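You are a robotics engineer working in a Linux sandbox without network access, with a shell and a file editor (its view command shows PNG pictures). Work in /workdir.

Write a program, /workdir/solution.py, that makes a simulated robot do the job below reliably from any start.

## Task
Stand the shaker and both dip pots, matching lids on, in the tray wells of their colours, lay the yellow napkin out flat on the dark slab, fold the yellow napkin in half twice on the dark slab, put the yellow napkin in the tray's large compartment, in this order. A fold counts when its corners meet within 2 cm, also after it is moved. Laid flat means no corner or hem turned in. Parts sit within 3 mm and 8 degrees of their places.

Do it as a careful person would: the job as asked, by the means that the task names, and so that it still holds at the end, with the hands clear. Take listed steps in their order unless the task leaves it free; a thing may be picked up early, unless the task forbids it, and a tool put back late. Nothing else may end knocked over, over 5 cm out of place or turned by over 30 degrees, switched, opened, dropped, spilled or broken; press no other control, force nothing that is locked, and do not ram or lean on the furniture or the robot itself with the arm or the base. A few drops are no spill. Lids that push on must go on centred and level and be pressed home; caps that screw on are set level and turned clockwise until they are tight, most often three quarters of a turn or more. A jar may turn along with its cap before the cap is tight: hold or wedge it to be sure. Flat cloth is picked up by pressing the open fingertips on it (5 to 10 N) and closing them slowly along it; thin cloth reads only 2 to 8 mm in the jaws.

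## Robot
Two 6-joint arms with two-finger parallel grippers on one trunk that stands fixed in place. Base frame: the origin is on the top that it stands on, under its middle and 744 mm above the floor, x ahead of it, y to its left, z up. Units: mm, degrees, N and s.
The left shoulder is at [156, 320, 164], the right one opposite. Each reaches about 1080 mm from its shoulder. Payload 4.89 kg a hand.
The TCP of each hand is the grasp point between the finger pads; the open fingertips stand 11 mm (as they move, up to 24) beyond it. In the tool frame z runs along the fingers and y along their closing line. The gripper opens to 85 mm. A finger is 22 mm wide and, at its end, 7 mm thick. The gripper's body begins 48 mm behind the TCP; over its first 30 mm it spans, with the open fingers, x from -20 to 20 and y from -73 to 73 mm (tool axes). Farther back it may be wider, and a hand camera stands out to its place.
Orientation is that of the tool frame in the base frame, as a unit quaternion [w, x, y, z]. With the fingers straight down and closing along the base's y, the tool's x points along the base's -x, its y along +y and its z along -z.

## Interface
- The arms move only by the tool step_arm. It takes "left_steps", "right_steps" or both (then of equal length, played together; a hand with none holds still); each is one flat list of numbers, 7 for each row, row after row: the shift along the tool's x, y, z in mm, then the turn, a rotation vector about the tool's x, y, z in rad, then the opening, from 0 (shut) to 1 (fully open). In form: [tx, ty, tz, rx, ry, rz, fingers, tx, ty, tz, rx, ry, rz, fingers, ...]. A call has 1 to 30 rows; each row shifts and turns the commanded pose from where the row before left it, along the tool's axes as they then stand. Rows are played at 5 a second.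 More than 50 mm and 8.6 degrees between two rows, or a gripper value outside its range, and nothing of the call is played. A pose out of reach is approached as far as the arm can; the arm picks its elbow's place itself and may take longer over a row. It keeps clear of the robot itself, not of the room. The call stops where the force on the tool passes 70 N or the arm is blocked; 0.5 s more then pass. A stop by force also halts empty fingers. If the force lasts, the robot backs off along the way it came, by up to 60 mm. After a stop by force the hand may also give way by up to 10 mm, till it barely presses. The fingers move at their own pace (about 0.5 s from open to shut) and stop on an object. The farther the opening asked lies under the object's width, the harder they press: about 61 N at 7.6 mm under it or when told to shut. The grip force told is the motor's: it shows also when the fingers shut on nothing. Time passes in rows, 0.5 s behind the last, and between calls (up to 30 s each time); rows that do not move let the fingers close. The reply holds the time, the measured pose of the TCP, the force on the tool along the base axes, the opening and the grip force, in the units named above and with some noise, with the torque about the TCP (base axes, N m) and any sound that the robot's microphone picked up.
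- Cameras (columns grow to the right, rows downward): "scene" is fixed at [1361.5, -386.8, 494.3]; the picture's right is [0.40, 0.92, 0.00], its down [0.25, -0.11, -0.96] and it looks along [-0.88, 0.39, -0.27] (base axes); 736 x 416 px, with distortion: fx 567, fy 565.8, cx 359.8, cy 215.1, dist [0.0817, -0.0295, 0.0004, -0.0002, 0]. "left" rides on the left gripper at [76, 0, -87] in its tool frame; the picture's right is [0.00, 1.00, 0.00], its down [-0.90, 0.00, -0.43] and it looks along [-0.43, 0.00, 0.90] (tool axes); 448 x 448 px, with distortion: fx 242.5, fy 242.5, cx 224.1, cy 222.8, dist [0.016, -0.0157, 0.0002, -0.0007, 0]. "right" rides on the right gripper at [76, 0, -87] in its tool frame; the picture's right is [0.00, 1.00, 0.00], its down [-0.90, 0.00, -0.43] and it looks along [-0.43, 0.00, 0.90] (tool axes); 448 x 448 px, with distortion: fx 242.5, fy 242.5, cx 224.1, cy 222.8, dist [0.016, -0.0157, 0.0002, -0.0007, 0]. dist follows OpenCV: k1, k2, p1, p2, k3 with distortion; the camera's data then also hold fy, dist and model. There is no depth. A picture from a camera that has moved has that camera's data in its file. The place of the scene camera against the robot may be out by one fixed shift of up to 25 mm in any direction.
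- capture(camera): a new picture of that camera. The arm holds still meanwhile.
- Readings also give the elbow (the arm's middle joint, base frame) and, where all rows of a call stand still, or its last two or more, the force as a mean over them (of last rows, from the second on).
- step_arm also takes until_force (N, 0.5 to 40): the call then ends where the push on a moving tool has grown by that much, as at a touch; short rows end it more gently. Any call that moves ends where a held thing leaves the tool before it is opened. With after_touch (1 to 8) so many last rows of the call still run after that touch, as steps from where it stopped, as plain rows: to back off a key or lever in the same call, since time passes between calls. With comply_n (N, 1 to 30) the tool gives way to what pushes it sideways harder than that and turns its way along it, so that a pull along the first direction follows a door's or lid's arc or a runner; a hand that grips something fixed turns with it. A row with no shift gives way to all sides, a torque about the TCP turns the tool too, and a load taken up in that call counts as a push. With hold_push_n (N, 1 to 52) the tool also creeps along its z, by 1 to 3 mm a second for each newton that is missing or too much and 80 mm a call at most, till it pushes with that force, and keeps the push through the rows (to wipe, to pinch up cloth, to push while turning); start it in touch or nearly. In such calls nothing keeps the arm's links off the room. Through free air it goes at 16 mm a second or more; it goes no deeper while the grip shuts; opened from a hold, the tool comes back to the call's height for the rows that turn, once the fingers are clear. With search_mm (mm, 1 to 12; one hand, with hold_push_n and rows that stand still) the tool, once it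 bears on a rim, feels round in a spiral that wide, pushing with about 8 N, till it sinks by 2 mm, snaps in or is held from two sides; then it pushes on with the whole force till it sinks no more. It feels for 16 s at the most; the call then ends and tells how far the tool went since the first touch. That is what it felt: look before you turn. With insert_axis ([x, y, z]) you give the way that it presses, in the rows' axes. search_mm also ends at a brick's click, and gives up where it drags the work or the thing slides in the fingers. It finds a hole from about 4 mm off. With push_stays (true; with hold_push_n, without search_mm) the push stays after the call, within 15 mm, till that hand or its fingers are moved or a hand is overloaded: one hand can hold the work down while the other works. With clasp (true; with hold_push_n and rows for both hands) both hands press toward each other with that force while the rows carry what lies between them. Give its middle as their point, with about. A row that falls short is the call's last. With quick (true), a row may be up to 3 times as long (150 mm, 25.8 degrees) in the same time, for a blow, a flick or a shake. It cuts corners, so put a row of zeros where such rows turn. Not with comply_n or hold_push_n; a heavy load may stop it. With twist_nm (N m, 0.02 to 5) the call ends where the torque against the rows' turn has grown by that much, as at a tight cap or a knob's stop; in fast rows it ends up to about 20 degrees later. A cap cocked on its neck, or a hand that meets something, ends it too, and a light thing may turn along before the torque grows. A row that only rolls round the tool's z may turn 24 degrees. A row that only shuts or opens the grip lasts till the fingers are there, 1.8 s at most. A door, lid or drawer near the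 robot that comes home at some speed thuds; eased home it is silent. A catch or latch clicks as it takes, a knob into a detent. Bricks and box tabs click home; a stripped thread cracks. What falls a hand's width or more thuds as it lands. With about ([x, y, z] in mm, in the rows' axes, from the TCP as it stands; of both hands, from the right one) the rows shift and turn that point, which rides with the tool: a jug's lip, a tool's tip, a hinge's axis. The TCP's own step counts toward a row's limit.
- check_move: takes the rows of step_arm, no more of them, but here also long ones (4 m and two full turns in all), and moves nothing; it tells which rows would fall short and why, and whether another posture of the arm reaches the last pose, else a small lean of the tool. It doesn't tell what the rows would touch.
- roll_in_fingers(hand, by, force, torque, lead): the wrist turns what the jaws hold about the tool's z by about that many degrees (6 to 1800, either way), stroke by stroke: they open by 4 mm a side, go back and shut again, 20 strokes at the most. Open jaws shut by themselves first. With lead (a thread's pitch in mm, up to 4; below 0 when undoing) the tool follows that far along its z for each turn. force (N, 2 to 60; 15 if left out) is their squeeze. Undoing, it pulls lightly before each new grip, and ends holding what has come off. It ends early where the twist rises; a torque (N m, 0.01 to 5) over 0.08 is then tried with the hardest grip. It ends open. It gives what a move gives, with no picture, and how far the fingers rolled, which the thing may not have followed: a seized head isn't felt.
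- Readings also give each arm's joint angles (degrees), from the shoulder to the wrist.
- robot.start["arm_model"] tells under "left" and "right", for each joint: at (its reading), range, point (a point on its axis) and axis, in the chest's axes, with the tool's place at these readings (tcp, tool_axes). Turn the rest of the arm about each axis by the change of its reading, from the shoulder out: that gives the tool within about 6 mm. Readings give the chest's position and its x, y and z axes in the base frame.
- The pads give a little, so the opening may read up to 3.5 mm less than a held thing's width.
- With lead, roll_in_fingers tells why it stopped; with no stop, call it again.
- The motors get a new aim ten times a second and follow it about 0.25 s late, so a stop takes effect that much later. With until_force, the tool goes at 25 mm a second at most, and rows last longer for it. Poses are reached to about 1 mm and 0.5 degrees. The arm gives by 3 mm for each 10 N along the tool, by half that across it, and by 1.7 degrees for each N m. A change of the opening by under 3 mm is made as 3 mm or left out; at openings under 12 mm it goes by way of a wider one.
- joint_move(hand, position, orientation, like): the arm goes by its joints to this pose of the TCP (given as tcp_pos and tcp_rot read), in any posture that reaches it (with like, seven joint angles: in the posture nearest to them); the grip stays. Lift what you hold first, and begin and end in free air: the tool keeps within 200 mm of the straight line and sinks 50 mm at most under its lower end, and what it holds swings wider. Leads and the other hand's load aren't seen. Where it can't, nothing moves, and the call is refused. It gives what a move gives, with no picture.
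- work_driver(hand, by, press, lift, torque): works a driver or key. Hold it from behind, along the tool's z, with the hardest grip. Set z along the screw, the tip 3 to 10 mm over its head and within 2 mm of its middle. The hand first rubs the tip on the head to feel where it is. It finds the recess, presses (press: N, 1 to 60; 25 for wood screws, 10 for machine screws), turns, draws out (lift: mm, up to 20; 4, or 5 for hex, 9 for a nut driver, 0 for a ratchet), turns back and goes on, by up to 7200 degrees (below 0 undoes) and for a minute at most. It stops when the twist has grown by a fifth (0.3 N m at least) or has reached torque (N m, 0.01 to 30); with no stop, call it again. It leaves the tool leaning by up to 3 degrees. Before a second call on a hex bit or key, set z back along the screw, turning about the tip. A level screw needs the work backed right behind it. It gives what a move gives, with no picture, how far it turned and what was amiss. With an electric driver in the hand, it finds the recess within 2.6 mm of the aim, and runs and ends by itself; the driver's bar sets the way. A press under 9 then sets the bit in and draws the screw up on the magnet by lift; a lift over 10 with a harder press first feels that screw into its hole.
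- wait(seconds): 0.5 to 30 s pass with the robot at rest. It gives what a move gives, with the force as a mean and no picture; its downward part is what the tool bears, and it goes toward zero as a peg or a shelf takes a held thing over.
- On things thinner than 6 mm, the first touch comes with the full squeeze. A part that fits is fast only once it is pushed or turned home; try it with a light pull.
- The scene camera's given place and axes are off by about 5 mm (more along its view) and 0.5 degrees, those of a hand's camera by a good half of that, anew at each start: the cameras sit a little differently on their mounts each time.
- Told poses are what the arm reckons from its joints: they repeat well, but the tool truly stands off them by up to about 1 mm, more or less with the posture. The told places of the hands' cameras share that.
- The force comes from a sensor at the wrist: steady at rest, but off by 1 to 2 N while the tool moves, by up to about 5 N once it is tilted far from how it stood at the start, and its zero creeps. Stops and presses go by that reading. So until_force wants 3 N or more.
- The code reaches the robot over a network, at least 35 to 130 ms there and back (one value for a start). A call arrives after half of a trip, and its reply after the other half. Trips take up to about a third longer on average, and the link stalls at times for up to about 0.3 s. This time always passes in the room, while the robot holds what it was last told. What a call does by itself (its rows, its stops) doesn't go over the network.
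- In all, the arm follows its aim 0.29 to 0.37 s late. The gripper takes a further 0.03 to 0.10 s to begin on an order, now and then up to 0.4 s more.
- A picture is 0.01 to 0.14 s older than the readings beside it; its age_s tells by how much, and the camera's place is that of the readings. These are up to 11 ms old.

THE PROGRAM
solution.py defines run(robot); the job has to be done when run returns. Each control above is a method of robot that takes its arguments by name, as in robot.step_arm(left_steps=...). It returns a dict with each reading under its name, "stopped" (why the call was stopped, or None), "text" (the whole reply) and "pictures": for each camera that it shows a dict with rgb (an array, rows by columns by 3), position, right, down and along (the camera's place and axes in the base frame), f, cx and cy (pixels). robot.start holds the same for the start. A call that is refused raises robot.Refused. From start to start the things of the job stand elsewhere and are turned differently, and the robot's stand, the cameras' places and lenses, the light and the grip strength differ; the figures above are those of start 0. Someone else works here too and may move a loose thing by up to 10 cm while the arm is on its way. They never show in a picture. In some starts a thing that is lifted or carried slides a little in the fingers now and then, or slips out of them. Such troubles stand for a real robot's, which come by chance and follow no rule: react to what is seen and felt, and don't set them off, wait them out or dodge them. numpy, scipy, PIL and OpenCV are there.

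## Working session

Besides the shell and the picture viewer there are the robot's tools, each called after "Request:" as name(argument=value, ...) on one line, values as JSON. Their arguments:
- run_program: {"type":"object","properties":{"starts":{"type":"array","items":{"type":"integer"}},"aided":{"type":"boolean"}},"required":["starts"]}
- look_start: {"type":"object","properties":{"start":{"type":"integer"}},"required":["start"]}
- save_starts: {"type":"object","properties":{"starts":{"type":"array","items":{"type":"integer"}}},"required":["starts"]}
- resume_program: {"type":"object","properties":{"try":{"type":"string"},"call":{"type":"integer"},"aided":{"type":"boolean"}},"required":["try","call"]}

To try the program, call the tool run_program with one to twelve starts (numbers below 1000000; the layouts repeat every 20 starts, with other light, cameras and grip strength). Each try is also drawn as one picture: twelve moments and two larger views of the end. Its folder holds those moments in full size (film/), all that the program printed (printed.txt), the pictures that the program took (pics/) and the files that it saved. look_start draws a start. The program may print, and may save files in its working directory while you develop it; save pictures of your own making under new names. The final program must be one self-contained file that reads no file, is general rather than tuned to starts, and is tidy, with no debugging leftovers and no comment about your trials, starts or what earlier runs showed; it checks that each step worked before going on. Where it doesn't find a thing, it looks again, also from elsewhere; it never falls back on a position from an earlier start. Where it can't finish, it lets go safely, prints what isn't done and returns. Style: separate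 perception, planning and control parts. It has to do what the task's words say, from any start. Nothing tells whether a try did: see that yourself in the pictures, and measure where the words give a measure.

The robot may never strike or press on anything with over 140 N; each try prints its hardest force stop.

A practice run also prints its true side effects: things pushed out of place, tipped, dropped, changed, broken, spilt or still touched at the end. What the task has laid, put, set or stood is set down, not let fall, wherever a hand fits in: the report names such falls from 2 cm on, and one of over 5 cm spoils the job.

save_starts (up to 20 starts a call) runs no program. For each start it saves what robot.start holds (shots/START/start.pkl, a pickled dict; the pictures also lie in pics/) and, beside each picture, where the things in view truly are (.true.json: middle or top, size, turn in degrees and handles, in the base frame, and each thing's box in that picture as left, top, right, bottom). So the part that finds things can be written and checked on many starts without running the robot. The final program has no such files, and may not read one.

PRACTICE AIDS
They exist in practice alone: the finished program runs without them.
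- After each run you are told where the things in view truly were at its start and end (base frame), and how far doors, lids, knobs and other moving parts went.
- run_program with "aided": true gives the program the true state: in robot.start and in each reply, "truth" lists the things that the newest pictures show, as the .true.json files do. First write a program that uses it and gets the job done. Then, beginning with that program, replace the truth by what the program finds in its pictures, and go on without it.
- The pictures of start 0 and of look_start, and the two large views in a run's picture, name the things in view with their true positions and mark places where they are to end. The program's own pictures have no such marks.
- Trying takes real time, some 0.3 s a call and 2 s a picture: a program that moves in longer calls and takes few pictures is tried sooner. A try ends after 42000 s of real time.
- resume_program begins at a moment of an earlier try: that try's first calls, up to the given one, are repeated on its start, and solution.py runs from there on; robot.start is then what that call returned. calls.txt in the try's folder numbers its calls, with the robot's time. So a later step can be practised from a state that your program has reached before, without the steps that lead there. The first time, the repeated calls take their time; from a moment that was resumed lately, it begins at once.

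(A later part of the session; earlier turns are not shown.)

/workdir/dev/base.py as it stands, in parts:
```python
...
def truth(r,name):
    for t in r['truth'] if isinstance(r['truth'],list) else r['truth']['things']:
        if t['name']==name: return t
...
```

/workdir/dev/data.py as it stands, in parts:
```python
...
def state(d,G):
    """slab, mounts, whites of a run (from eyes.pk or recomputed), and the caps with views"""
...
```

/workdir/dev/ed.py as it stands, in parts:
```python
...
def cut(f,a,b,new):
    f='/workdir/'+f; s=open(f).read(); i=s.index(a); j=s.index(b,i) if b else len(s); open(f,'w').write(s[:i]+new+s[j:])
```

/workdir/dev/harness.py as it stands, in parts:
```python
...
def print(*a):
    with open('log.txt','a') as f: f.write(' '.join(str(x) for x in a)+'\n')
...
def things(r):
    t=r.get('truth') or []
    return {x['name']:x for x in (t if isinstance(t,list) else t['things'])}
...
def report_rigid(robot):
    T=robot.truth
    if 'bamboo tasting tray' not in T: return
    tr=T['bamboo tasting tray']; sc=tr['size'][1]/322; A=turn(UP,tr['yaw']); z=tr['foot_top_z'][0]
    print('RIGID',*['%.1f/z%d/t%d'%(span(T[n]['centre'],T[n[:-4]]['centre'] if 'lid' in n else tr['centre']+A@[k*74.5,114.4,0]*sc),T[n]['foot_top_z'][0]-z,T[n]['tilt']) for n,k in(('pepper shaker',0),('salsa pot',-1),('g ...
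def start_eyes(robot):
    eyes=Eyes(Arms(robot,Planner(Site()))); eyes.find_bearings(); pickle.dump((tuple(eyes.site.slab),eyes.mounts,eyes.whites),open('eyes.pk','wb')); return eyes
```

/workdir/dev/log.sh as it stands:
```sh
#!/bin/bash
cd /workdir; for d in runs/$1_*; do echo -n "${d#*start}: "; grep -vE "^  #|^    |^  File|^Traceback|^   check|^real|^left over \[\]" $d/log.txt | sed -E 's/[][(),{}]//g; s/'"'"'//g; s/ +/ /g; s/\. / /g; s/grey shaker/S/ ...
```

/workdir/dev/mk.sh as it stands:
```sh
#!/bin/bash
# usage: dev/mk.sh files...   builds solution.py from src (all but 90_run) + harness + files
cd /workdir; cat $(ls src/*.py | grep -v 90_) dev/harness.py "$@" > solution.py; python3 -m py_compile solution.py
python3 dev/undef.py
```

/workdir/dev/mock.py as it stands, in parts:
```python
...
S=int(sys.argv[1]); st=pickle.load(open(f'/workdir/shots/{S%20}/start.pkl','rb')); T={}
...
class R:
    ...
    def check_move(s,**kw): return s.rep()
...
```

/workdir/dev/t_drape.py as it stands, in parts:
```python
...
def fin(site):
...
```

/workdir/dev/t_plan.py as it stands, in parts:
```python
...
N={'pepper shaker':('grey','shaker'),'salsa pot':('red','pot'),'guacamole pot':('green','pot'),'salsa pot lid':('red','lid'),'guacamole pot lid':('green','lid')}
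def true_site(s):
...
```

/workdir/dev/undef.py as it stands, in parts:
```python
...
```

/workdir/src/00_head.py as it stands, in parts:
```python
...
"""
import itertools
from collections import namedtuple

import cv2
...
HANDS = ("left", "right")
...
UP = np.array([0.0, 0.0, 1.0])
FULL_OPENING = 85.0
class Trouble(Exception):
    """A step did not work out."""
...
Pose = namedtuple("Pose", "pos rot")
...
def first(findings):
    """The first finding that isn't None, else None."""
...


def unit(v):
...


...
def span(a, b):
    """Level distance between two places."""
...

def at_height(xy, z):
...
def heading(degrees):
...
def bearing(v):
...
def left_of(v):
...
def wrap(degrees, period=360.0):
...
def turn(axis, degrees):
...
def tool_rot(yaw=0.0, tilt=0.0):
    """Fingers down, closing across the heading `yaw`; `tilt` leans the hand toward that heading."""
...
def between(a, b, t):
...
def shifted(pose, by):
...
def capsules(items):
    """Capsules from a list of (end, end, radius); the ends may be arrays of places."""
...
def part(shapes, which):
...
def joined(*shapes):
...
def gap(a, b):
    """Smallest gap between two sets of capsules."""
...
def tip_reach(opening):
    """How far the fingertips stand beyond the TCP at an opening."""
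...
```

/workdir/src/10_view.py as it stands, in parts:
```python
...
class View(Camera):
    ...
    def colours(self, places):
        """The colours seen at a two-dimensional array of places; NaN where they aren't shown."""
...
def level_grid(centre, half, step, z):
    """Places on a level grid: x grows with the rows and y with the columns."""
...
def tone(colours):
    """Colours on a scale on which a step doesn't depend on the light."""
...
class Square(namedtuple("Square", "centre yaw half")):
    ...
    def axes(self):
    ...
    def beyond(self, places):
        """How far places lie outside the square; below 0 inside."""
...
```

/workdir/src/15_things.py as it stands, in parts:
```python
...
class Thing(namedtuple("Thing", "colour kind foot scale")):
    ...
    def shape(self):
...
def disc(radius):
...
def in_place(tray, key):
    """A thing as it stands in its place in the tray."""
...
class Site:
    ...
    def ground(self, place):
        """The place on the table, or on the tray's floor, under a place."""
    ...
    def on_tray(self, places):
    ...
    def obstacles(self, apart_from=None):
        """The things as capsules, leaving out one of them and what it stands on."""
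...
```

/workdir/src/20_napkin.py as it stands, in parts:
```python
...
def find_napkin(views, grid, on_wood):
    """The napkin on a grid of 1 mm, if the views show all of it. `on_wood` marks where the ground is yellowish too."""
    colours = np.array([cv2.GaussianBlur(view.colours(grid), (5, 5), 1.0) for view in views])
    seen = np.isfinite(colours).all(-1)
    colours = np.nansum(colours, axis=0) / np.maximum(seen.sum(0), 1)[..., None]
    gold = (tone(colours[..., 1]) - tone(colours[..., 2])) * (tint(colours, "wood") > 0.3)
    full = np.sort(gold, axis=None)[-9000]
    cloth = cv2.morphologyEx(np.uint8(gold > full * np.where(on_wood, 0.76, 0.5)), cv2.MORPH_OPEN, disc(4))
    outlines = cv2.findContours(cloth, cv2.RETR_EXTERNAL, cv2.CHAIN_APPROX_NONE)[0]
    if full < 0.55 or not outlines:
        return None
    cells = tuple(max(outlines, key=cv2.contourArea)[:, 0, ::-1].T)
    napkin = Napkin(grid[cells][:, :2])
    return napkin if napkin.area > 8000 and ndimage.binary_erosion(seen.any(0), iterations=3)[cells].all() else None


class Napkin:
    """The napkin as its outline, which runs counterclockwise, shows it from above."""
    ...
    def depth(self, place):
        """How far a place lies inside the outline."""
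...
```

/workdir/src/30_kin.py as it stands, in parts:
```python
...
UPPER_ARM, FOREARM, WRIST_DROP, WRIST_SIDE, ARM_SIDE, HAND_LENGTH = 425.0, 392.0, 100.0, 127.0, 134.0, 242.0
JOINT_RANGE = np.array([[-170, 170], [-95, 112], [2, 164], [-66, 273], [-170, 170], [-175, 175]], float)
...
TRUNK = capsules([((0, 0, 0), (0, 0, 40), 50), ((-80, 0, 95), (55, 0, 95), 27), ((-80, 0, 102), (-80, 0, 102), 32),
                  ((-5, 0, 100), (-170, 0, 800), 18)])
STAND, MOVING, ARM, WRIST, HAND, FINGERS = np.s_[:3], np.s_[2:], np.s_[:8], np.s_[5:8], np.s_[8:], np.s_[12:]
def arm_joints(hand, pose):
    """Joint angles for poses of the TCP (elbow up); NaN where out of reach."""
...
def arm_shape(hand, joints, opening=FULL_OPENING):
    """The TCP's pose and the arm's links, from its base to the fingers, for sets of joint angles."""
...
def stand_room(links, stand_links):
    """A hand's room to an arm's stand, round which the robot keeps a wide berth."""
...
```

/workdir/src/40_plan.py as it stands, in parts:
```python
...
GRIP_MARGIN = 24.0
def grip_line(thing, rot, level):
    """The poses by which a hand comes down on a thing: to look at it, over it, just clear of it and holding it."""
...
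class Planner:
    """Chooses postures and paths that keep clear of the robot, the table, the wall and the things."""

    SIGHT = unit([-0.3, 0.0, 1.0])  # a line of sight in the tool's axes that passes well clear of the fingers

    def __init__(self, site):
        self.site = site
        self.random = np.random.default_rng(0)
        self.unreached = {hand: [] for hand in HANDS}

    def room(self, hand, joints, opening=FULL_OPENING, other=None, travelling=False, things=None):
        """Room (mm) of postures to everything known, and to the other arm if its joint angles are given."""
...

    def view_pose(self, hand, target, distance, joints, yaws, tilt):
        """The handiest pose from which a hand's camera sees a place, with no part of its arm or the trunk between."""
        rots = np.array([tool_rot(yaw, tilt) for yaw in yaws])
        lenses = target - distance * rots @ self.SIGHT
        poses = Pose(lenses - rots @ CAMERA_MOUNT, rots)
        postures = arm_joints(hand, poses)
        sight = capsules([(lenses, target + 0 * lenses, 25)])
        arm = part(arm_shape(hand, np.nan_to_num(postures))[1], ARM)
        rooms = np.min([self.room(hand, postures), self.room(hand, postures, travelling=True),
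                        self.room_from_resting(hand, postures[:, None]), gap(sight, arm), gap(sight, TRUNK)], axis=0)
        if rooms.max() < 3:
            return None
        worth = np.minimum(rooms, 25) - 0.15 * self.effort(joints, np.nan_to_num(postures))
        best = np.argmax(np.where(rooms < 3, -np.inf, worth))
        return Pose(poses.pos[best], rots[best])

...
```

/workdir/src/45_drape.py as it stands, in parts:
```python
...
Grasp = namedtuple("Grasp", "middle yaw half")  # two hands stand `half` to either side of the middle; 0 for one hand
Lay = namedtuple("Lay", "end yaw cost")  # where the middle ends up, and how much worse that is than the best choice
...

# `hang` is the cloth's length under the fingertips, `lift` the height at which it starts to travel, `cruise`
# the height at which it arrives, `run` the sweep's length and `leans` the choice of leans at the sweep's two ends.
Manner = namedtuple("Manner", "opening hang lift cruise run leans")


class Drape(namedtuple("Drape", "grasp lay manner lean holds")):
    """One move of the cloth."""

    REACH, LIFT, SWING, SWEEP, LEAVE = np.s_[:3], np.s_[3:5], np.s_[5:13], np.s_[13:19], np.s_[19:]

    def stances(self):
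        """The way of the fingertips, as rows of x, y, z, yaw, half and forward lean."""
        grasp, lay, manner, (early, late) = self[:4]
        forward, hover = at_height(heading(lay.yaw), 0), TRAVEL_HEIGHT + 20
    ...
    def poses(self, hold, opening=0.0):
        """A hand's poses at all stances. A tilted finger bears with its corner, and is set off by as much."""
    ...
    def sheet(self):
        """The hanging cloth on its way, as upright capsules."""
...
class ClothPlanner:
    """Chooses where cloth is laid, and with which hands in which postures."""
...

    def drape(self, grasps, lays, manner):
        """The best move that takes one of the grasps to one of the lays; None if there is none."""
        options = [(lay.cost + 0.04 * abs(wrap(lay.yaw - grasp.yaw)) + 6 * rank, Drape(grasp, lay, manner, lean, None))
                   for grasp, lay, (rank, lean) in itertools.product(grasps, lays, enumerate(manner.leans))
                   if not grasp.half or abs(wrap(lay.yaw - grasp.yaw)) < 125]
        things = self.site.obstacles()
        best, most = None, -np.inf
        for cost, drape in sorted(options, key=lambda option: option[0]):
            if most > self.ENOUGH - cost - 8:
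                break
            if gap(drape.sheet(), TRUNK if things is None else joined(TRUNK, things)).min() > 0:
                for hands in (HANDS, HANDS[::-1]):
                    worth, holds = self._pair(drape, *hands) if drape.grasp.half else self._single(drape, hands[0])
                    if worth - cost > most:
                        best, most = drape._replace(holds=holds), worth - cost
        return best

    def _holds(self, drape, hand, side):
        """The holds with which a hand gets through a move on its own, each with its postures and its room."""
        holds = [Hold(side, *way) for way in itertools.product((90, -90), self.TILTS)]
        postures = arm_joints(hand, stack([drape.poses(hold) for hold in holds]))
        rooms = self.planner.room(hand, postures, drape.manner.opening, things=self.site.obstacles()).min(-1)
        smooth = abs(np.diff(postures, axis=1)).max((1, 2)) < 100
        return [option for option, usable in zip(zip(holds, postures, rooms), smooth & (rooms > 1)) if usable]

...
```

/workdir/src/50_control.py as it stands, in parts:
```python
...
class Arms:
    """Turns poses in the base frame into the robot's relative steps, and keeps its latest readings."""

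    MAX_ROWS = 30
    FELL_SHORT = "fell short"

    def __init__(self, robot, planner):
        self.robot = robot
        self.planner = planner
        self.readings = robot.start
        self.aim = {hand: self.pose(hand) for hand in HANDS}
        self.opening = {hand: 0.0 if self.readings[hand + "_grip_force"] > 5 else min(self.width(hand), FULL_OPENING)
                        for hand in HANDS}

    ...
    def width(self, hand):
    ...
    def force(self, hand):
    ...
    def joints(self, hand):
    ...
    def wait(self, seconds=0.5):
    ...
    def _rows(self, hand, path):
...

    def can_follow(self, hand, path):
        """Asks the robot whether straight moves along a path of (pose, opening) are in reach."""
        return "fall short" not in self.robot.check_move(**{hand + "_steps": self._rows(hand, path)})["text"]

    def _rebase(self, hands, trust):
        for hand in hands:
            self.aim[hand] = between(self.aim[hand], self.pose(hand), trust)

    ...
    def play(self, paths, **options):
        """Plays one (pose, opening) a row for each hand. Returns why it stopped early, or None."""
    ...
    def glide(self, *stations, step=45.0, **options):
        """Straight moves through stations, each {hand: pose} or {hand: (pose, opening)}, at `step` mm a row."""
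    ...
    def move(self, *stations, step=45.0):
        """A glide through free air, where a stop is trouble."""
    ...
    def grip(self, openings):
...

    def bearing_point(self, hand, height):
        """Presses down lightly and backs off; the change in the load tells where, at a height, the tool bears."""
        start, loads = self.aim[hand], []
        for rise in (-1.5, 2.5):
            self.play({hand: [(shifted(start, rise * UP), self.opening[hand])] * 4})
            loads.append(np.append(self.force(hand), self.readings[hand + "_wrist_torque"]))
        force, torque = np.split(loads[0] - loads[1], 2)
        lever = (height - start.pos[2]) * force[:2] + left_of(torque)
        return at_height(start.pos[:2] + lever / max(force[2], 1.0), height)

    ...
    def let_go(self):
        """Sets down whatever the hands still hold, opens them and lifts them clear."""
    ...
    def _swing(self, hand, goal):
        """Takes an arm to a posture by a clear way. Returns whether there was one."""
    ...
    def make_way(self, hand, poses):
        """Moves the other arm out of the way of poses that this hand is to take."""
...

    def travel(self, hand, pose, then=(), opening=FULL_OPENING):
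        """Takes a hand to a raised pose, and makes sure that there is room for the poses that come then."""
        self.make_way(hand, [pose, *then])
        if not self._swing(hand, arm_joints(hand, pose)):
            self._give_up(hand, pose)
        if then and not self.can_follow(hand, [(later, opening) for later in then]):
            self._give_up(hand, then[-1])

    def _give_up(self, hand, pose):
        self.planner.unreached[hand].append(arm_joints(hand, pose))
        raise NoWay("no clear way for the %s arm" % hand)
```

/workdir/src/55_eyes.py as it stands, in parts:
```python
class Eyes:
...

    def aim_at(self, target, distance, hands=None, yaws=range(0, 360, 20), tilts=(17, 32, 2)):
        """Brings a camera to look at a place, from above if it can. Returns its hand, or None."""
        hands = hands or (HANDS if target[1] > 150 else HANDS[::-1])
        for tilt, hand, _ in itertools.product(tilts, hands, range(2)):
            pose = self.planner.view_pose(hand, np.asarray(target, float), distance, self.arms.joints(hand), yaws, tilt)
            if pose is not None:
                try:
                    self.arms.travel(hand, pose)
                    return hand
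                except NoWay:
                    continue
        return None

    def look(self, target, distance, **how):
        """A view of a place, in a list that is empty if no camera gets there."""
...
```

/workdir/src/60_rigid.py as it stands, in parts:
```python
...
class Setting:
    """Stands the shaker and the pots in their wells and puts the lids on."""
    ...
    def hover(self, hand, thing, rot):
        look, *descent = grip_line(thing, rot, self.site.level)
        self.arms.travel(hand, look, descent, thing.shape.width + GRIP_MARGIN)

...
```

View /tmp/m.png

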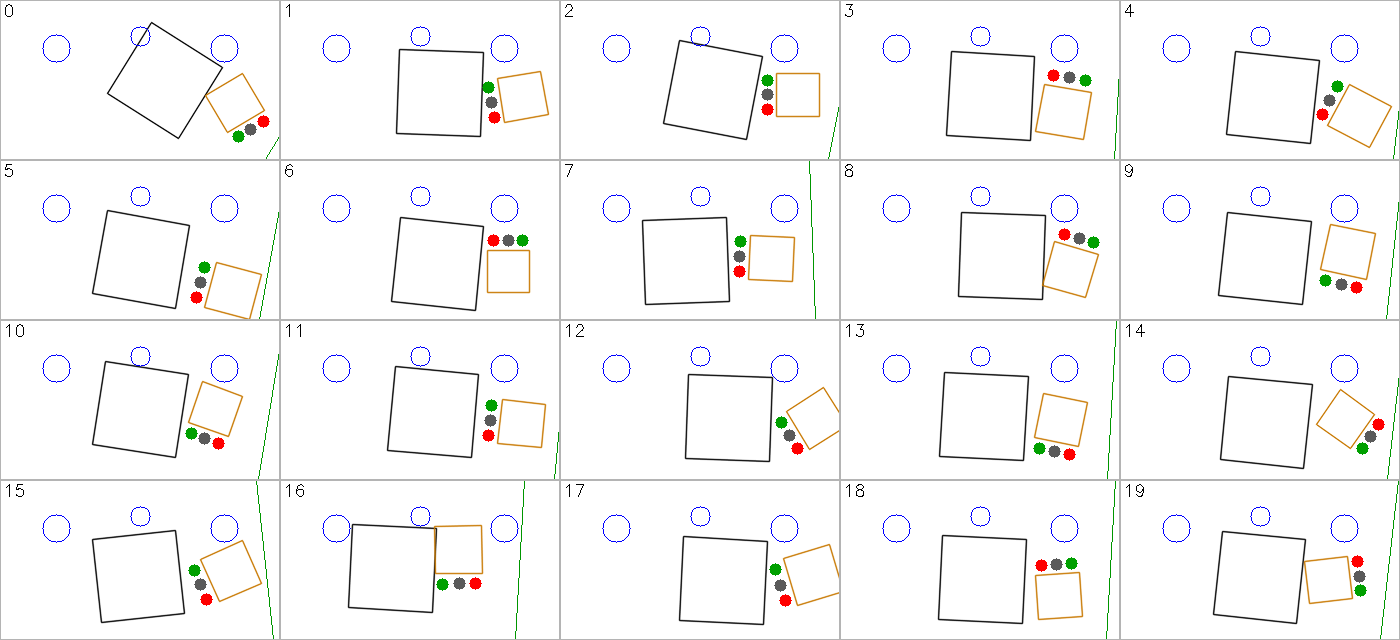

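```bash
cd /workdir && cat > dev/t_why.py <<'EOF'
from t_drape import *
def parts(site,hand,q,op=38):
    L=arm_shape(hand,np.nan_to_num(q),op)[1]; m=part(L,MOVING); n,d=site.wall
    lows=np.minimum(m.starts[...,2],m.ends[...,2])-m.radii-site.level
    lift,bend,pitch=np.radians(q[...,1:4]).T; wr=UPPER_ARM*np.sin(lift)+FOREARM*np.sin(lift+bend)+WRIST_DROP*np.cos(lift+bend-pitch)
    return dict(nan=np.where(np.isnan(q).any(-1),-999,999),wrst=gap(part(L,WRIST),part(L,STAND))-30,stand=stand_room(L,L),trunk=np.minimum(gap(part(L,np.s_[2:12]),TRUNK)-14,gap(part(L,FINGERS),TRUNK)-6),
      lim=4*np.minimum(q-JOINT_RANGE[:,0],JOINT_RANGE[:,1]-q).min(-1)-12,sing=np.min([4*(q[...,2]-16),4*(65-abs(q[...,4]-90)),wr-90],0),low=2*(lows[...,:-2].min(-1)-22),
      wall=d-15-(np.maximum(m.starts@n,m.ends@n)+m.radii).max(-1),things=2*gap(m,site.obstacles()))
def why(site,dr,hand,sd):
    best=None
    for t,ti in itertools.product((90,-90),(0,15,-15,30,-30)):
        P=parts(site,hand,arm_joints(hand,dr.poses(Hold(sd,t,ti)))); k=min(P,key=lambda k:np.nan_to_num(P[k],nan=999).min()); v=np.nan_to_num(P[k],nan=999)
        if best is None or v.min()>best[0]: best=(v.min(),k,v.argmin(),ti)
    return '%s:%d %s@%d t%d'%(hand[0],*best)
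H=lambda y:at_height(heading(y),0)
if __name__=='__main__':
  for s in(5,15,17,2):
    site=true_site(s)[0]; fin(site); sl=site.slab; co=site.tray.compartment; CA=Manner(44,138,215,215,175,None)
    print(s,*['%d sh%d %s |'%(wrap(co.yaw+q),gap(dr.sheet(),site.obstacles()).min(),why(site,dr,'left',0)) for q in(0,90,180,270) for dr in [Drape(Grasp(sl.centre+85*H(0),0,0),Lay(co.centre+65*H(co.yaw+q),co.yaw+q,0),CA,(0,20),None)]])
  for s in(0,16):
    site=true_site(s)[0]; fin(site); sl=site.slab; SP=Manner(38,side-46,80,side+20,side,None); c=sl.centre+35*sl.axes()[:,0]
    for q in(0,90,180,-90):
        dr=Drape(Grasp(c+134*H(sl.yaw+q),sl.yaw+q,147),Lay(c+118*H(sl.yaw+q),sl.yaw+q,0),SP,(0,0),None)
        print(s,q,'sheet %d'%gap(dr.sheet(),joined(TRUNK,site.obstacles())).min(),*[why(site,dr,h,sd) for h,sd in(('left',1),('right',-1),('left',-1),('right',1))],sep=' | ')
EOF
python3 dev/t_why.py
```

```text
5 74 sh-3 l:-71 wall@19 t-30 | 164 sh-4 l:14 lim@18 t0 | -105 sh-2 l:-30 wall@12 t15 | -15 sh-1 l:61 low@18 t-15 |
15 114 sh-3 l:-47 wall@19 t0 | -155 sh1 l:-81 wrst@18 t-30 | -65 sh1 l:-4 things@18 t0 | 24 sh-4 l:-5 stand@13 t30 |
17 107 sh-6 l:-9 wall@19 t-15 | -162 sh-6 l:-31 wall@12 t-30 | -72 sh-3 l:3 things@18 t0 | 17 sh-8 l:-8 trunk@9 t15 |
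2 89 sh3 l:-14 wall@19 t0 | 179 sh4 l:-35 stand@19 t-30 | -90 sh1 l:4 things@18 t30 | 0 sh2 l:-16 stand@13 t30 |
0 | 0 | sheet 5 | l:27 stand@14 t30 | r:47 trunk@14 t30 | l:50 low@18 t-30 | r:79 low@18 t-15
0 | 90 | sheet -36 | l:17 stand@3 t30 | r:79 low@18 t15 | l:79 low@18 t-15 | r:22 trunk@13 t30
0 | 180 | sheet 21 | l:0 trunk@18 t-30 | r:76 trunk@2 t-15 | l:-18 stand@3 t-30 | r:-6 trunk@18 t30
0 | -90 | sheet 49 | l:79 low@18 t-15 | r:-27 sing@12 t0 | l:-25 trunk@3 t0 | r:79 low@18 t-15
16 | 0 | sheet 11 | l:57 wall@13 t30 | r:35 stand@15 t30 | l:66 wall@12 t-15 | r:77 trunk@13 t15
16 | 90 | sheet 86 | l:14 wall@0 t-15 | r:79 low@18 t-15 | l:43 sing@12 t30 | r:17 stand@15 t30
16 | 180 | sheet 64 | l:51 trunk@2 t30 | r:28 trunk@3 t-30 | l:13 trunk@3 t-30 | r:18 stand@0 t-30
16 | -90 | sheet 17 | l:73 wall@13 t15 | r:-11 stand@0 t-30 | l:-8 wall@13 t30 | r:79 low@18 t15
```

```bash
cd /workdir && cat > src/52_draping.py <<'EOF'


class Draping:
    """Plays the moves of the cloth."""

    PINCH_PRESS, SMOOTHING_PRESS, LEAST_WIDTH = 5.0, 3.0, 0.6

    def __init__(self, arms):
        self.arms = arms

    def reach(self, drape):
        """Brings the open fingers to just above the cloth, if the arms can go the whole way."""
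        arms, opening = self.arms, drape.manner.opening
        hover, *later = drape.stations(np.s_[:], opening)
        arms.gather({hand: pose for hand, (pose, _) in hover.items()})
        for hand in hover:
            arms.make_sure(hand, [station[hand][0] for station in later], drape.manner.release)
        arms.move(*drape.stations(drape.REACH, opening), step=30)

    def pinch(self, drape):
        """Presses the open fingertips on the cloth, shuts them along the table and lifts. Returns whether all hold."""
        arms, opening = self.arms, drape.manner.opening
        arms.press(drape.holds, self.PINCH_PRESS)
        growth = tip_reach(0) - tip_reach(opening)
        arms.play({hand: [(shifted(arms.aim[hand], -share * growth * arms.aim[hand].rot[:, 2]), 0) for share in (0.9, 1)]
                   for hand in drape.holds})
        arms.glide(drape.stations(drape.LIFT)[0], step=12)
        return self.holds(drape)

    def holds(self, drape):
        return all(self.arms.width(hand) > self.LEAST_WIDTH for hand in drape.holds)

    def follow(self, stations, step):
        """Goes through stations, and goes on if a hand loses the cloth, so that the other still lays it down."""
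        for _ in range(3):
            stopped = self.arms.glide(*stations, step=step)
            if not stopped:
                return
            if "left the tool" not in stopped:
                break
            distances = [sum(np.linalg.norm(pose.pos - self.arms.aim[hand].pos) for hand, (pose, _) in station.items())
                         for station in stations]
            stations = stations[np.argmin(distances):]
        raise Trouble("a move with the napkin " + stopped)

    def tighten(self, drape):
        """Draws two hands apart till the cloth between them is straight. Returns the move with that distance."""
        arms, left = self.arms, at_height(heading(drape.lay.yaw + 90), 0)
        before = {hand: arms.aim[hand] for hand in drape.holds}
        arms.glide({hand: shifted(before[hand], 20 * hold.side * left) for hand, hold in drape.holds.items()},
                   step=2, until_force=3)
        gain = np.mean([hold.side * left @ (arms.aim[hand].pos - before[hand].pos) for hand, hold in drape.holds.items()])
        print("taut", round(drape.grasp.half), round(gain))  # DEBUG
        return drape._replace(grasp=drape.grasp._replace(half=drape.grasp.half + gain - 3))

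    def smooth_out(self, drape):
        """Lets go on the table, with the front finger stroking the pinched cloth flat."""
        arms, forward = self.arms, at_height(heading(drape.lay.yaw), 0)
        arms.press(drape.holds, self.SMOOTHING_PRESS)
        arms.play({hand: [(shifted(arms.aim[hand], 0.72 * opening * forward + (tip_reach(opening) - tip_reach(0)) * UP), opening)
                          for opening in np.linspace(13, drape.manner.release, 5)] for hand in drape.holds})
        arms.move({hand: shifted(arms.aim[hand], 30 * UP) for hand in drape.holds}, step=15)

    def run(self, drape):
        """Plays a whole move. Returns whether the cloth stayed in all hands."""
        arms, manner = self.arms, drape.manner
        self.reach(drape)
        if not self.pinch(drape):
            arms.glide(drape.stations(drape.REACH)[-1])
            arms.grip({hand: manner.opening for hand in drape.holds})
            return False
        self.follow(drape.stations(drape.LIFT), 20)
        self.follow(drape.stations(drape.SWING), 30)
        if manner.spreads and drape.grasp.half:
            drape = self.tighten(drape)
        sweep = drape.stations(drape.SWEEP)
        self.follow(sweep[:1] * 6, 20)
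        self.follow(sweep, 20 if manner.spreads else 12)
        held = self.holds(drape)
        if manner.spreads:
            self.smooth_out(drape)
        else:
            arms.grip({hand: manner.release for hand in drape.holds})
            arms.move(drape.stations(drape.LEAVE, manner.release)[0], step=12)
        arms.move(drape.stations(drape.LEAVE, manner.release)[-1])
        return held
EOF
python3 - <<'EOF'
import sys; sys.path.insert(0,'dev'); from ed import *
f='src/50_control.py'
cut(f,'    def travel(self','    def _give_up','''    def gather(self, poses):
        """Takes one hand, or one after the other, to raised poses."""
        leader = next(iter(poses))
        self.make_way(leader, [poses[leader]])
        for hand, pose in poses.items():
            if not self._swing(hand, arm_joints(hand, pose)):
                self._give_up(hand, pose)

    def make_sure(self, hand, poses, opening):
        """Asks the robot whether a hand can go straight on through poses."""
        reply = self.robot.check_move(**{hand + "_steps": self._rows(hand, [(pose, opening) for pose in poses])})
        short = re.search(r"fall short: rows? (\\d+)", reply["text"])
        if short:
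            self._give_up(hand, poses[int(short[1]) - 1])

    def travel(self, hand, pose, then=(), opening=FULL_OPENING):
        """Takes a hand to a raised pose, and makes sure that there is room for the poses that come then."""
        self.make_way(hand, [pose, *then])
        if not self._swing(hand, arm_joints(hand, pose)):
            self._give_up(hand, pose)
        if then and not self.can_follow(hand, [(later, opening) for later in then]):
            self._give_up(hand, then[-1])

''')
EOF
cat dev/ed.py; grep -h "check" runs/0[12]*/log.txt | cut -c1-260 | awk '!s[substr($0,1,60)]++' | head -12; grep -n "check_move" -A6 dev/mock.py | head -20
```

```text
def sub(f,a,b,n=1):
    f='/workdir/'+f; s=open(f).read(); assert a in s,(f,a); open(f,'w').write(s.replace(a,b,n))
def cut(f,a,b,new):
    f='/workdir/'+f; s=open(f).read(); i=s.index(a); j=s.index(b,i) if b else len(s); open(f,'w').write(s[:i]+new+s[j:])
   check right hand would fall short: row 2, 3 (row 2: the arm would meet the robot's body; short by 7.0 mm and 0.0 degrees; no clear posture reaches the last pose from here; it does with the tool turned by [1
37:    def check_move(s,**kw): return s.rep()
38-    def capture(s,camera):
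39-        pic=dict(st['pictures'][camera])
40-        if camera!='scene':
41-            p,M=s.P[camera]; pic.update(position=p+M@[76,0,-87],right=M[:,1],down=M@[-.9026,0,-.4305],along=M@[-.4305,0,.9026])
42-            v,u=np.mgrid[:448,:448]; d=pic['along']+((u-pic['cx'])/pic['f'])[...,None]*pic['right']+((v-pic['cy'])/pic['f'])[...,None]*pic['down']
43-            X=pic['position']+d*((z0-pic['position'][2])/np.minimum(d[...,2],-1e-3))[...,None]-tex['position']; z=X@tex['along']
```

```bash
cd /workdir && python3 - <<'EOF'
import sys; sys.path.insert(0,'dev'); from ed import *
f='src/50_control.py'
cut(f,'    def gather(self','    def _give_up','''    def travel(self, station, then=(), opening=FULL_OPENING):
        """Takes the hands of a station to their raised poses, and makes sure that they can go on from there."""
        leader = next(iter(station))
        self.make_way(leader, [poses[leader] for poses in (station, *then)])
        for hand, pose in station.items():
            if not self._swing(hand, arm_joints(hand, pose)):
                self._give_up(hand, pose)
        if then:
            steps = {hand + "_steps": self._rows(hand, [(poses[hand], opening) for poses in then]) for hand in station}
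            short = re.search(r"(left|right) hand would fall short: rows? (\\d+)", self.robot.check_move(**steps)["text"])
            if short:
                self._give_up(short[1], then[int(short[2]) - 1][short[1]])

''')
cut(f,'    def can_follow','    def _rebase','')
sub(f,'    def bearing_point','''    def press(self, hands, force):
        """Lowers hands from just above the table till each of them bears on it with this force."""
        self.wait()
        free = {hand: self.force(hand)[2] for hand in hands}
        for _ in range(10):
            missing = {hand: force - self.force(hand)[2] + free[hand] for hand in hands}
            if max(map(abs, missing.values())) < 1.0:
                return
            self.play({hand: [(shifted(self.aim[hand], -(2.0 if lack > force - 0.5 else self.GIVE * lack) * UP),
                               self.opening[hand])] * 3 for hand, lack in missing.items()})

    def bearing_point''')
sub(f,'    MAX_ROWS = 30\n','    MAX_ROWS = 30\n    GIVE = 0.4  # mm by which a hand on cloth yields to each newton\n')
sub('src/00_head.py','import itertools\n','import itertools\nimport re\n')
sub('src/60_rigid.py','''        look, *descent = grip_line(thing, rot, self.site.level)
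        self.arms.travel(hand, look, descent, thing.shape.width + GRIP_MARGIN)''','''        look, *descent = [{hand: pose} for pose in grip_line(thing, rot, self.site.level)]
        self.arms.travel(look, descent, thing.shape.width + GRIP_MARGIN)''')
f='src/55_eyes.py'
sub(f,'self.arms.travel(hand, pose)','self.arms.travel({hand: pose})')
sub(f,'tilts=(17, 32, 2)):','tilts=(17, 32, 2), sight=17):')
sub(f,'''            pose = self.planner.view_pose(hand, np.asarray(target, float), distance, self.arms.joints(hand), yaws, tilt)
''','''            rots = np.array([tool_rot(yaw, tilt) for yaw in yaws])
            pose = self.planner.view_pose(hand, np.asarray(target, float), distance, self.arms.joints(hand), rots, sight)
''')
open('/workdir/'+f,'a').write('''
    def see_napkin(self, place, reach):
        """The napkin from above, which is thought to lie within a reach of a place; else it is sought farther."""
        site, views = self.site, []
        squarely = site.slab.yaw + np.add.outer((0, 90, 180, 270), (-15, 0, 15)).ravel()
        for distance, off in ((max(2.35 * reach, 280), 0), (520, 0), (520, 130), (520, 130), (520, 200)):
            target = site.ground(place[:2] + off * heading(self.planner.random.uniform(0, 360)))
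            views += (self.look(target, distance, yaws=squarely, tilts=(8, 20), sight=8)
                      or self.look(target, distance, tilts=(8, 20, 32), sight=8))
            grid = level_grid(place, 420, 1.0, site.ground(place)[2] + 3)
            napkin = views and find_napkin(views, grid, site.on_tray(grid))
            if napkin:
                return napkin
        raise Trouble("the napkin isn't to be seen")
''')
f='src/40_plan.py'
cut(f,'    SIGHT = unit','    def __init__','')
cut(f,'    def view_pose','        poses = Pose(lenses','''    def view_pose(self, hand, target, distance, joints, rots, sight):
        """The handiest pose from which a hand's camera sees a place, with no part of its arm or the trunk between.

        `sight` is the angle between the fingers and the line of sight.
        """
        lenses = target - distance * rots @ turn([0, 1, 0], -sight) @ UP
''')
sub(f,'''        sight = capsules([(lenses''','''        ray = capsules([(lenses''')
sub(f,'gap(sight, arm), gap(sight, TRUNK)','gap(ray, arm), gap(ray, TRUNK)')
f='src/45_drape.py'
cut(f,'# `hang` is the','class Drape','''# `hang` is the cloth's length under the fingertips, `lift` the height at which it starts to travel, `cruise`
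# the height at which it arrives, `run` the sweep's length and `leans` the choice of leans at the sweep's two ends.
Manner = namedtuple("Manner", "spreads opening release hang lift cruise run leans")


''')
sub(f,'postures, drape.manner.opening','postures, drape.manner.release',2)
sub(f,'''enumerate(manner.leans))
                   if not grasp.half or abs(wrap(lay.yaw - grasp.yaw)) < 125]''','enumerate(manner.leans))]')
f='src/20_napkin.py'
cut(f,'    colours = np.nansum','    outlines =','''    colours = np.take_along_axis(np.nan_to_num(colours), seen.argmax(0)[None, ..., None], axis=0)[0]
    red, green, blue = np.moveaxis(tone(colours), -1, 0)
    gold = (green - blue) * (red - green > -0.04) * (red - green < 0.8 * (green - blue))
    full = np.sort(gold, axis=None)[-9000]
    cloth = np.uint8(gold > full * np.where(on_wood, 0.76, 0.5))
    cloth = cv2.morphologyEx(cv2.morphologyEx(cloth, cv2.MORPH_OPEN, disc(3)), cv2.MORPH_CLOSE, disc(5))
''')
EOF
cat > /tmp/g.py <<'EOF'
import sys; sys.path.insert(0,'/workdir/dev')
from t_meas import *
for d in sorted(glob.glob('runs/021_*')):
    s,C,view=state(d,G); T={}
    for c in C[:12]: T.update(c['truth'])
    for h in HANDS:
      for c in C[:14]:
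        if c['cam']!=h: continue
        v=view(c); t=tone(cv2.GaussianBlur(v.colours(level_grid(T['yellow napkin']['centre'],100,1,s.centre[2])),(5,5),1)); g=t[...,1]-t[...,2]; w=t[...,0]-t[...,1]
        if np.isfinite(g).all(): m=g>0.8*np.sort(g,axis=None)[-6000]; print(h[0],'nap g%.2f w%.2f..%.2f'%(np.median(g[m]),*np.percentile(w[m],[1,99])),end=' | '); break
    c=C[-1]; t=tone(view(c).colours(level_grid(c['truth']['guacamole pot lid']['centre'],14,1,c['truth']['guacamole pot lid']['foot_top_z'][0]+8))); print(c['cam'][0],'green g%.2f w%.2f'%(np.nanpercentile(t[...,1]-t[...,2],90),np.nanpercentile(t[...,0]-t[...,1],80)))
EOF
python3 /tmp/g.py
```

```text
l nap g0.85 w0.25..0.28 | r nap g0.81 w0.27..0.32 | l green g0.66 w-0.28
l nap g1.27 w0.22..0.26 | r nap g1.19 w0.27..0.32 | l green gnan wnan
l nap g1.25 w0.17..0.22 | r nap g1.20 w0.17..0.21 | l green gnan wnan
l nap g0.82 w0.20..0.25 | r nap g0.80 w0.23..0.29 | l green g0.68 w-0.38
l nap g1.22 w0.19..0.24 | r nap g1.06 w0.18..0.22 | l green g0.59 w-0.31
l nap g0.86 w0.23..0.27 | r nap g0.79 w0.23..0.27 | l green g0.65 w-0.32
l nap g1.11 w0.20..0.25 | r nap g1.07 w0.26..0.32 | l green g0.63 w-0.27
l nap g0.81 w0.22..0.27 | r nap g0.75 w0.24..0.29 | l green g0.65 w-0.23
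l nap g0.78 w0.26..0.30 | r nap g0.89 w0.23..0.27 | l green gnan wnan
l nap g0.99 w0.23..0.28 | r nap g0.70 w0.23..0.28 | l green g0.73 w-0.27
l nap g0.87 w0.23..0.28 | r nap g0.80 w0.22..0.27 | l green gnan wnan
l nap g0.86 w0.27..0.32 | r nap g1.07 w0.28..0.32 | l green gnan wnan
numpy/lib/_nanfunctions_impl.py:1406: RuntimeWarning: All-NaN slice encountered
  return _nanquantile_unchecked(
```

```bash
cd /workdir && cat > src/70_folding.py <<'EOF'


# ======================================================================================
# The job: the napkin
# ======================================================================================

class Folding:
    """Lays the napkin out flat, folds it twice and puts it into the tray."""

    OPENING, INSET, HEM = 38.0, 14.0, 27.0
    WAYS = 5

    def __init__(self, eyes):
        self.eyes, self.arms, self.site = eyes, eyes.arms, eyes.site
        self.planner, self.draping = ClothPlanner(eyes.planner), Draping(eyes.arms)
        self.side = 324.0
        self.heading = 0.0

    def look(self, reach=225):
        return self.eyes.see_napkin(self.site.slab.centre, reach)

    def move(self, choices, lays, manner):
        """Moves the napkin by the first choice of grasps that the arms can play."""
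        for _ in range(self.WAYS):
            drape = first(self.planner.drape(grasps, lays, manner) for grasps in choices)
            if drape is None:
                break
            print("drape", round(drape.grasp.yaw), round(drape.grasp.half), round(wrap(drape.lay.yaw)), drape.lean, [(k[0], h.tilt) for k, h in drape.holds.items()])  # DEBUG
            try:
                self.heading = drape.lay.yaw
                return self.draping.run(drape)
            except NoWay as no:
                print(no)  # DEBUG
                continue
        raise Trouble("the arms don't reach the napkin")

    def edge_grasp(self, edge):
        along = unit(edge.end - edge.start)
        middle = (edge.start + edge.end) / 2 + self.HEM * left_of(along)
        return Grasp(self.site.ground(middle), bearing(along) - 90, span(edge.start, edge.end) / 2 - self.INSET)

    def spread(self, napkin):
        side = self.side
        edges = [edge for edge in napkin.edges(50) if 130 < span(edge.start, edge.end) < side + 25]
        edges.sort(key=lambda edge: -span(edge.start, edge.end) - 150 * edge.square.sum())
        manner = Manner(True, self.OPENING, self.OPENING, side - 48, 80, side + 20, side - 5, ((0, 0), (20, 0), (-20, 0)))
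        lays = self.planner.lays_on_slab(side, side, side / 2 - 44, 10)
        return self.move([[self.edge_grasp(edge)] for edge in edges], lays, manner)

    def shake_out(self, napkin, tip):
        outward = unit(tip - napkin.centre)
        grasp = Grasp(self.site.ground(tip - 38 * outward), bearing(outward), 0)
        hang = 1.41 * self.side - 60
        manner = Manner(True, self.OPENING, self.OPENING, hang, hang + 90, hang + 90, hang, ((0, 0), (20, 0), (-20, 0)))
        return self.move([[grasp]], self.planner.lays_on_slab(340, 100, hang / 2 - 20, 30), manner)

    def fold(self, napkin, across):
        """Pinches the napkin up along the middle line that lies most nearly in the heading `across`."""
        corners = napkin.corners()
        middles = (corners + np.roll(corners, 1, axis=0)) / 2
        lines = sorted((middles[0::2], middles[1::2]), key=lambda ends: -abs(unit(ends[1] - ends[0]) @ heading(across)))
        (start, end), length = lines[0], span(*lines[1])
        grasps = [Grasp(self.site.ground((start + end) / 2), bearing(end - start) + side, span(start, end) / 2 - self.INSET)
                  for side in (90, -90)]
        hang = (length - self.OPENING) / 2 - 2
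        manner = Manner(False, self.OPENING, 14, hang, hang + 40, hang + 40, hang + 70, ((0, 35), (0, 20)))
        return self.move([grasps], self.planner.lays_on_slab(length / 2, span(start, end), length / 4 - 10, 30), manner)

    def stow(self, napkin):
        corners, compartment = napkin.corners(), self.site.tray.compartment
        middles = (corners + np.roll(corners, 1, axis=0)) / 2
        crease = middles[np.argmax(middles @ heading(self.heading))]
        outward, reach = unit(crease - corners.mean(0)), span(crease, corners.mean(0))
        grasp = Grasp(self.site.ground(crease - 17 * outward), bearing(outward), 0)
        hang = 2 * reach - 24
        manner = Manner(False, 44, 14, hang, hang + 100, hang + 100, hang + 35, ((0, 35), (0, 20), (20, 20), (0, 0)))
        lays = [Lay(compartment.centre + (reach - 20) * at_height(heading(yaw), 0), yaw, 0)
                for yaw in compartment.yaw + np.arange(0, 360, 90)]
        return self.move([[grasp]], lays, manner)
EOF
python3 - <<'EOF'
import sys; sys.path.insert(0,'dev'); from ed import *
f='src/45_drape.py'
sub(f,'    def drape(self','''    def lays_on_slab(self, depth, width, lead, every):
        """Lays, every so many degrees, that leave a cloth of this size on the slab, its middle `lead` behind the hands."""
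        slab, lays = self.site.slab, []
        corners = np.array(list(itertools.product((-depth / 2, depth / 2), (-width / 2, width / 2), [0])))
        for yaw, ahead, left in itertools.product(slab.yaw + np.arange(0, 360, every), (12, 36), (0, 36, -36)):
            centre, axes = slab.centre + slab.axes() @ [ahead, left, 0], turn(UP, yaw)
            if slab.beyond(centre + corners @ axes.T).max() < -6:
                cost = 0.12 * np.hypot(ahead - 12, left) + 0.1 * abs(wrap(yaw - slab.yaw, 90))
                lays.append(Lay(centre + lead * axes[:, 0], yaw, cost))
        return lays

    def drape(self''')
f='src/52_draping.py'
cut(f,'        hover, *later','        arms.move(*drape.stations(drape.REACH','''        hover, *later = [{hand: pose for hand, (pose, _) in station.items()} for station in drape.stations(np.s_[:], opening)]
        arms.travel(hover, later, drape.manner.release)
''')
EOF
cat > dev/t_drape.py <<'EOF'
from t_plan import *
def fin(site):
    for k in N.values(): site.things[k]=in_place(site.tray,k)
def f(d):
    if not d: return '-'
    return '%d%s%s'%(round(wrap(d.lay.yaw-site.slab.yaw)),'+'*int(d.lay.cost>0.1),''.join('' if not h.tilt else k[0]+str(abs(h.tilt)//15) for k,h in d.holds.items()))+('' if d.lean==d.manner.leans[0] else '^%d'%d.manner.leans.index(d.lean))
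H=lambda y:at_height(heading(y),0)
def rect(c,yaw,d,w):
    C=[c[:2]+turn(UP,yaw)[:2,:2]@[a*d/2,b*w/2] for a,b in((1,-1),(1,1),(-1,1),(-1,-1),(1,-1))]
    return Napkin(np.vstack([np.linspace(p,q,int(span(p,q)),endpoint=False) for p,q in zip(C,C[1:])]))
class FF(Folding):
    def __init__(s,site): s.site=site; s.planner=ClothPlanner(Planner(site)); s.side=324.; s.only=None
    def move(s,choices,lays,manner): return f(first(s.planner.drape(g,lays,manner) for g in choices if s.only is None or abs(wrap(g[0].yaw-s.only))<10))
if __name__=='__main__':
  for s in eval(sys.argv[1]):
    site,st,T=true_site(s); fin(site); F=FF(site); sl=site.slab; t0=time.time(); c=sl.centre+12*sl.axes()[:,0]; o=[]
    for q in(0,90,180,-90): F.only=sl.yaw+q; o.append(F.spread(rect(c,sl.yaw,324,324)))
    F.only=None
    o+=['|']+[F.fold(rect(c,sl.yaw,324,324),sl.yaw+q) for q in(0,90)]+['|']+[F.fold(rect(c,sl.yaw+q,162,324),sl.yaw+q) for q in(0,90)]+['|']
    for q in(0,90,180,-90): F.heading=sl.yaw+q; o.append(F.stow(rect(c,sl.yaw,165,165)))
    co=site.tray.compartment; o+=['|']+[F.shake_out(rect(p,y,165,165),p[:2]+116*heading(y+45)) for p,y in((c,sl.yaw),(co.centre,co.yaw))]
    print(s,*o,'%.0fs'%(time.time()-t0))
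EOF
python3 dev/t_drape.py "range(10)" > /tmp/a & python3 dev/t_drape.py "range(10,20)" >/tmp/b; wait; cat /tmp/a /tmp/b
```

```text
0 0r1^1 - - - | 60+l1 0+r1 | 90l1r2 0+r2 | -27l1 153l1 153 -27l1 | 0 -90l2 10s
1 0 90l1 -180l1 -90+r1 | -90+l1 0l1 | -90+r1l1 0l1r1 | -78l1^1 12^2 -78l1^1 -78l1^1 | 90 90l1 5s
2 0+ 90l1 -180r1l1 -90l1r2 | 0 0 | 0l1r1 0l1r1 | -79l2^1 11^2 -79l2^1 -79l2^1 | 90 90l1 4s
3 0 90l1 -180l1 -90r1 | -90r1 0 | -90r1l1 0l1r1 | -7l1 -7l1 -97 -97 | 90 0 3s
4 0 90l1 -180l1 -90r1 | -90r1 0 | -90r1l1 0l1r1 | -22 158l1^1 -22 -22 | 90 90 2s
5 0 90 -180 -90 | 90 -180l1 | 90r2 0l1r1 | -5 -5 175^1 -5 | 0 90l1 3s
6 0 90l1 -180l1 -80+r1 | -90r1 0 | -90r1l1 0l1r1 | 6l1 6l1 -84 -84 | 90 90 3s
7 0l2 90l1 -180r1l1 -90r1 | 90 0l1 | 90r1l1 0l1r1 | -5l1^2 -5l1 -95r1^2 -95r2^2 | 0 - 4s
8 0l1 80+l2 -180l2 -90+r1 | -90+l1 0l1 | -90r1l1 0l1r1 | -14l1 -14l2 -104 -104 | 0 0 6s
9 0 90 -180 -90 | 90r1 -180l1 | 0l1r1 0l1r1 | -96l1 84l1^1 -96l1 -96l1 | 90 -90l2 3s
10 0+ 90 -180 -90r1 | 90r2l1 -180l1 | 90l2 0l1r1 | -101l1 79l1^1 -101l1 -101l1 | 90 120+l2 4s
11 10+ 90l1 -180l1 -80+r1 | -90+r1 0 | -90+r1l1 0l1r1 | -1l1^1 -1r2^1 -91l1^1 -91l1^1 | 90 90 3s
12 0l1 90r2l1 -180l2 -90r1^1 | -90+l1 0l1 | -90r1l1 0l1r1 | 34l2 34l2 124l1^1 34l2 | 0 -180 6s
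13 0 90 -180 -90 | -90l1 -180l1 | 0l1r1 0l1r1 | -98 82^1 -98 -98 | 90 -90l1 3s
14 0 90 -180 -90 | 90r1 -180l1 | -90l2 0l1r1 | -29l1 -119l2 -119l2 -119l2 | 90 -90 3s
15 0l2 90 -180l1 -90 | 90r1 -180r1 | -60+l1r1 0+l1r1 | -72l1^2 108l1^3 -72l1^2 -72l1^2 | 0 - 4s
16 -10+l2 90r2l1^1 - - | 60+l1 0l1r1 | 90+r1l1 150+l2 | 94r2 94r2 -86r1 -86r1 | 90 -90r2 12s
17 0l1 90l2r1 -180l1 -80+l1 | -90l1 0 | -90r1l1 0l1r1 | -70^1 20^2 -70^1 -70^1 | 0 -180 3s
18 0 90 -180 -90 | 90r1 -180l1 | 0l1r1 0l1r1 | 7 7 -83 -83 | 90 90l1 3s
19 0 90 -180 -90 | 90r1 -180l1 | 90r2 0l1r1 | 13l1 13l1 -77 -77 | 90 0 3s
```

```bash
cd /workdir && cat dev/mock.py | sed -n 1,36p && cat >> dev/harness.py <<'EOF'
def nap_truth(robot):
    t=robot.truth['yellow napkin']; C=np.array(t['own_corners']); D=sorted(int(np.linalg.norm(C[i]-C[j])) for i in range(4) for j in range(i))
    return t,C,D
def note(robot,tag,nap):
    t,C,D=nap_truth(robot); Q=nap.corners(); print('tag',robot.npic,tag)
    print('>',tag,'open',t['lies_open'],'top',round(t['top_z']-C[:,2].min()),'D',[d for d in D if d<100] or D[:4],'vis',[int(span(a,b)) for a,b in zip(Q,np.roll(Q,1,0))],[int(-nap.depth(q)) for q in Q],round(nap.area**.5))
    return t,C,D
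EOF
cat > dev/e30.py <<'EOF'
def is_flat(nap):
    Q=nap.corners(); S=[span(a,b) for a,b in zip(Q,np.roll(Q,1,0))]
    return min(S)>300 and min(S)/max(S)>0.955 and max(-nap.depth(q) for q in Q)<14
def main(robot):
    eyes=start_eyes(robot); S=Setting(eyes); print('left over',S.run()); report_rigid(robot)
    F=Folding(eyes); co=eyes.site.tray.compartment
    for cycle in range(2):
        try:
            for k in range(6):
                nap=F.look(); note(robot,'s%d'%k,nap)
                if is_flat(nap) or k==5: break
                print('held',F.spread(nap))
            if not is_flat(nap): break
            print('held',F.fold(nap,F.heading)); nap=F.look(190); note(robot,'f1',nap)
            print('held',F.fold(nap,F.heading)); nap=F.look(140); note(robot,'f2',nap)
            print('held',F.stow(nap)); nap=eyes.see_napkin(co.centre,130); note(robot,'in',nap)
            if cycle==0:
                Q=nap.corners(); print('held',F.shake_out(nap,Q[np.argmin(np.linalg.norm(Q-nap_truth(robot)[1][0,:2],axis=1))]))
        except Trouble as t:
            print('TROUBLE',t); eyes.arms.let_go()
    report_rigid(robot)
EOF
dev/mk.sh dev/e30.py
```

```text
"""kinematic mock: python3 dev/mock.py START [resume_cap.pk] -> runs solution.py in /tmp/mock/000_startS, pictures faked from a flat ortho texture"""
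import sys,os,pickle,json,numpy as np,runpy,cv2,glob
from scipy.spatial.transform import Rotation as Rot
S=int(sys.argv[1]); st=pickle.load(open(f'/workdir/shots/{S%20}/start.pkl','rb')); T={}
for c in('scene','left','right'): T.update({t['name']:t for t in json.load(open(f'/workdir/shots/{S%20}/pics/000_{c}.true.json'))['things']})
tex=st['pictures']['scene']
if len(sys.argv)>2:
    d=pickle.load(open(sys.argv[2],'rb')); st.update(d['read']); T.update(d['truth']); tex=d['pic']
st['truth']=list(T.values()); z0=T['salsa pot']['foot_top_z'][0] if 'salsa pot' in T else -5
sl=T.get('dark slab',{'top':[316,68,z0],'yaw':-94,'name':'dark slab'}); T['dark slab']=sl; st['truth']=list(T.values()); WN=-np.array([np.cos(np.radians(sl['yaw'])),np.sin(np.radians(sl['yaw'])),0]); WD=WN@sl['top']+635
G=runpy.run_path('/workdir/solution.py')
class R:
    class Refused(Exception): pass
    def __init__(s):
        s.start=st; s.t=0; s.P={h:(np.array(st[h+'_tcp_pos']),Rot.from_quat(np.roll(st[h+'_tcp_rot'],-1)).as_matrix()) for h in('left','right')}; s.w={h:st[h+'_width'] for h in s.P}; s.minroom=999
    def rep(s,stopped=None):
        r={'time':s.t,'stopped':stopped,'text':'every row is in reach','truth':st['truth']}
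        for h,(p,M) in s.P.items():
            q=G['arm_joints'](h,G['Pose'](p,M))
            r.update({h+'_tcp_pos':p.round(1).tolist(),h+'_tcp_rot':np.roll(Rot.from_matrix(M).as_quat(),1).tolist(),h+'_ft_force':[0,0,0],h+'_width':max(s.w[h],1.8),h+'_grip_force':0 if s.w[h]>5 else 30,h+'_joint angles':np.insert(q,2,0).tolist()})
        return r
    def step_arm(s,left_steps=None,right_steps=None,**kw):
        A={h:np.reshape(v,(-1,7)) for h,v in(('left',left_steps),('right',right_steps)) if v is not None}; n=len(list(A.values())[0]); assert 1<=n<=30 and all(len(v)==n for v in A.values())
        for i in range(n):
            for h,v in A.items():
                r=v[i]; assert np.linalg.norm(r[:3])<=50 and np.degrees(np.linalg.norm(r[3:6]))<=8.6 and 0<=r[6]<=1,r
                p,M=s.P[h]; s.P[h]=(p+M@r[:3],M@Rot.from_rotvec(r[3:6]).as_matrix()); s.w[h]=r[6]*85
                if s.P[h][0][2]+G['tip_reach'](s.w[h])*M[2,2]<z0-4 and 'until_force' not in kw: print('LOW',h,s.t,s.P[h][0])
            q={h:G['arm_joints'](h,G['Pose'](*s.P[h])) for h in s.P}
            for h in A:
                o=G['OTHER'][h]; L=G['arm_shape'](h,q[h],s.w[h])[1]; room=np.nan_to_num(min(G['own_room'](q[h],L),G['mutual_room'](L,G['arm_shape'](o,q[o],s.w[o])[1]),WD-(np.maximum(L.starts@WN,L.ends@WN)+L.radii)[2:].max()),nan=-999)
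                if room<min(0,s.minroom-5): s.minroom=room; print('ROOM',round(float(room)),h,round(s.t,1),s.P[h][0].round(),q[h].round())
            s.t+=.2
            if 'until_force' in kw and min(s.P[h][0][2] for h in A)<z0+24: return s.rep('force changed')
        s.t+=.6; s.minroom=999; return s.rep()
    def wait(s,seconds): s.t+=seconds; return s.rep()
```

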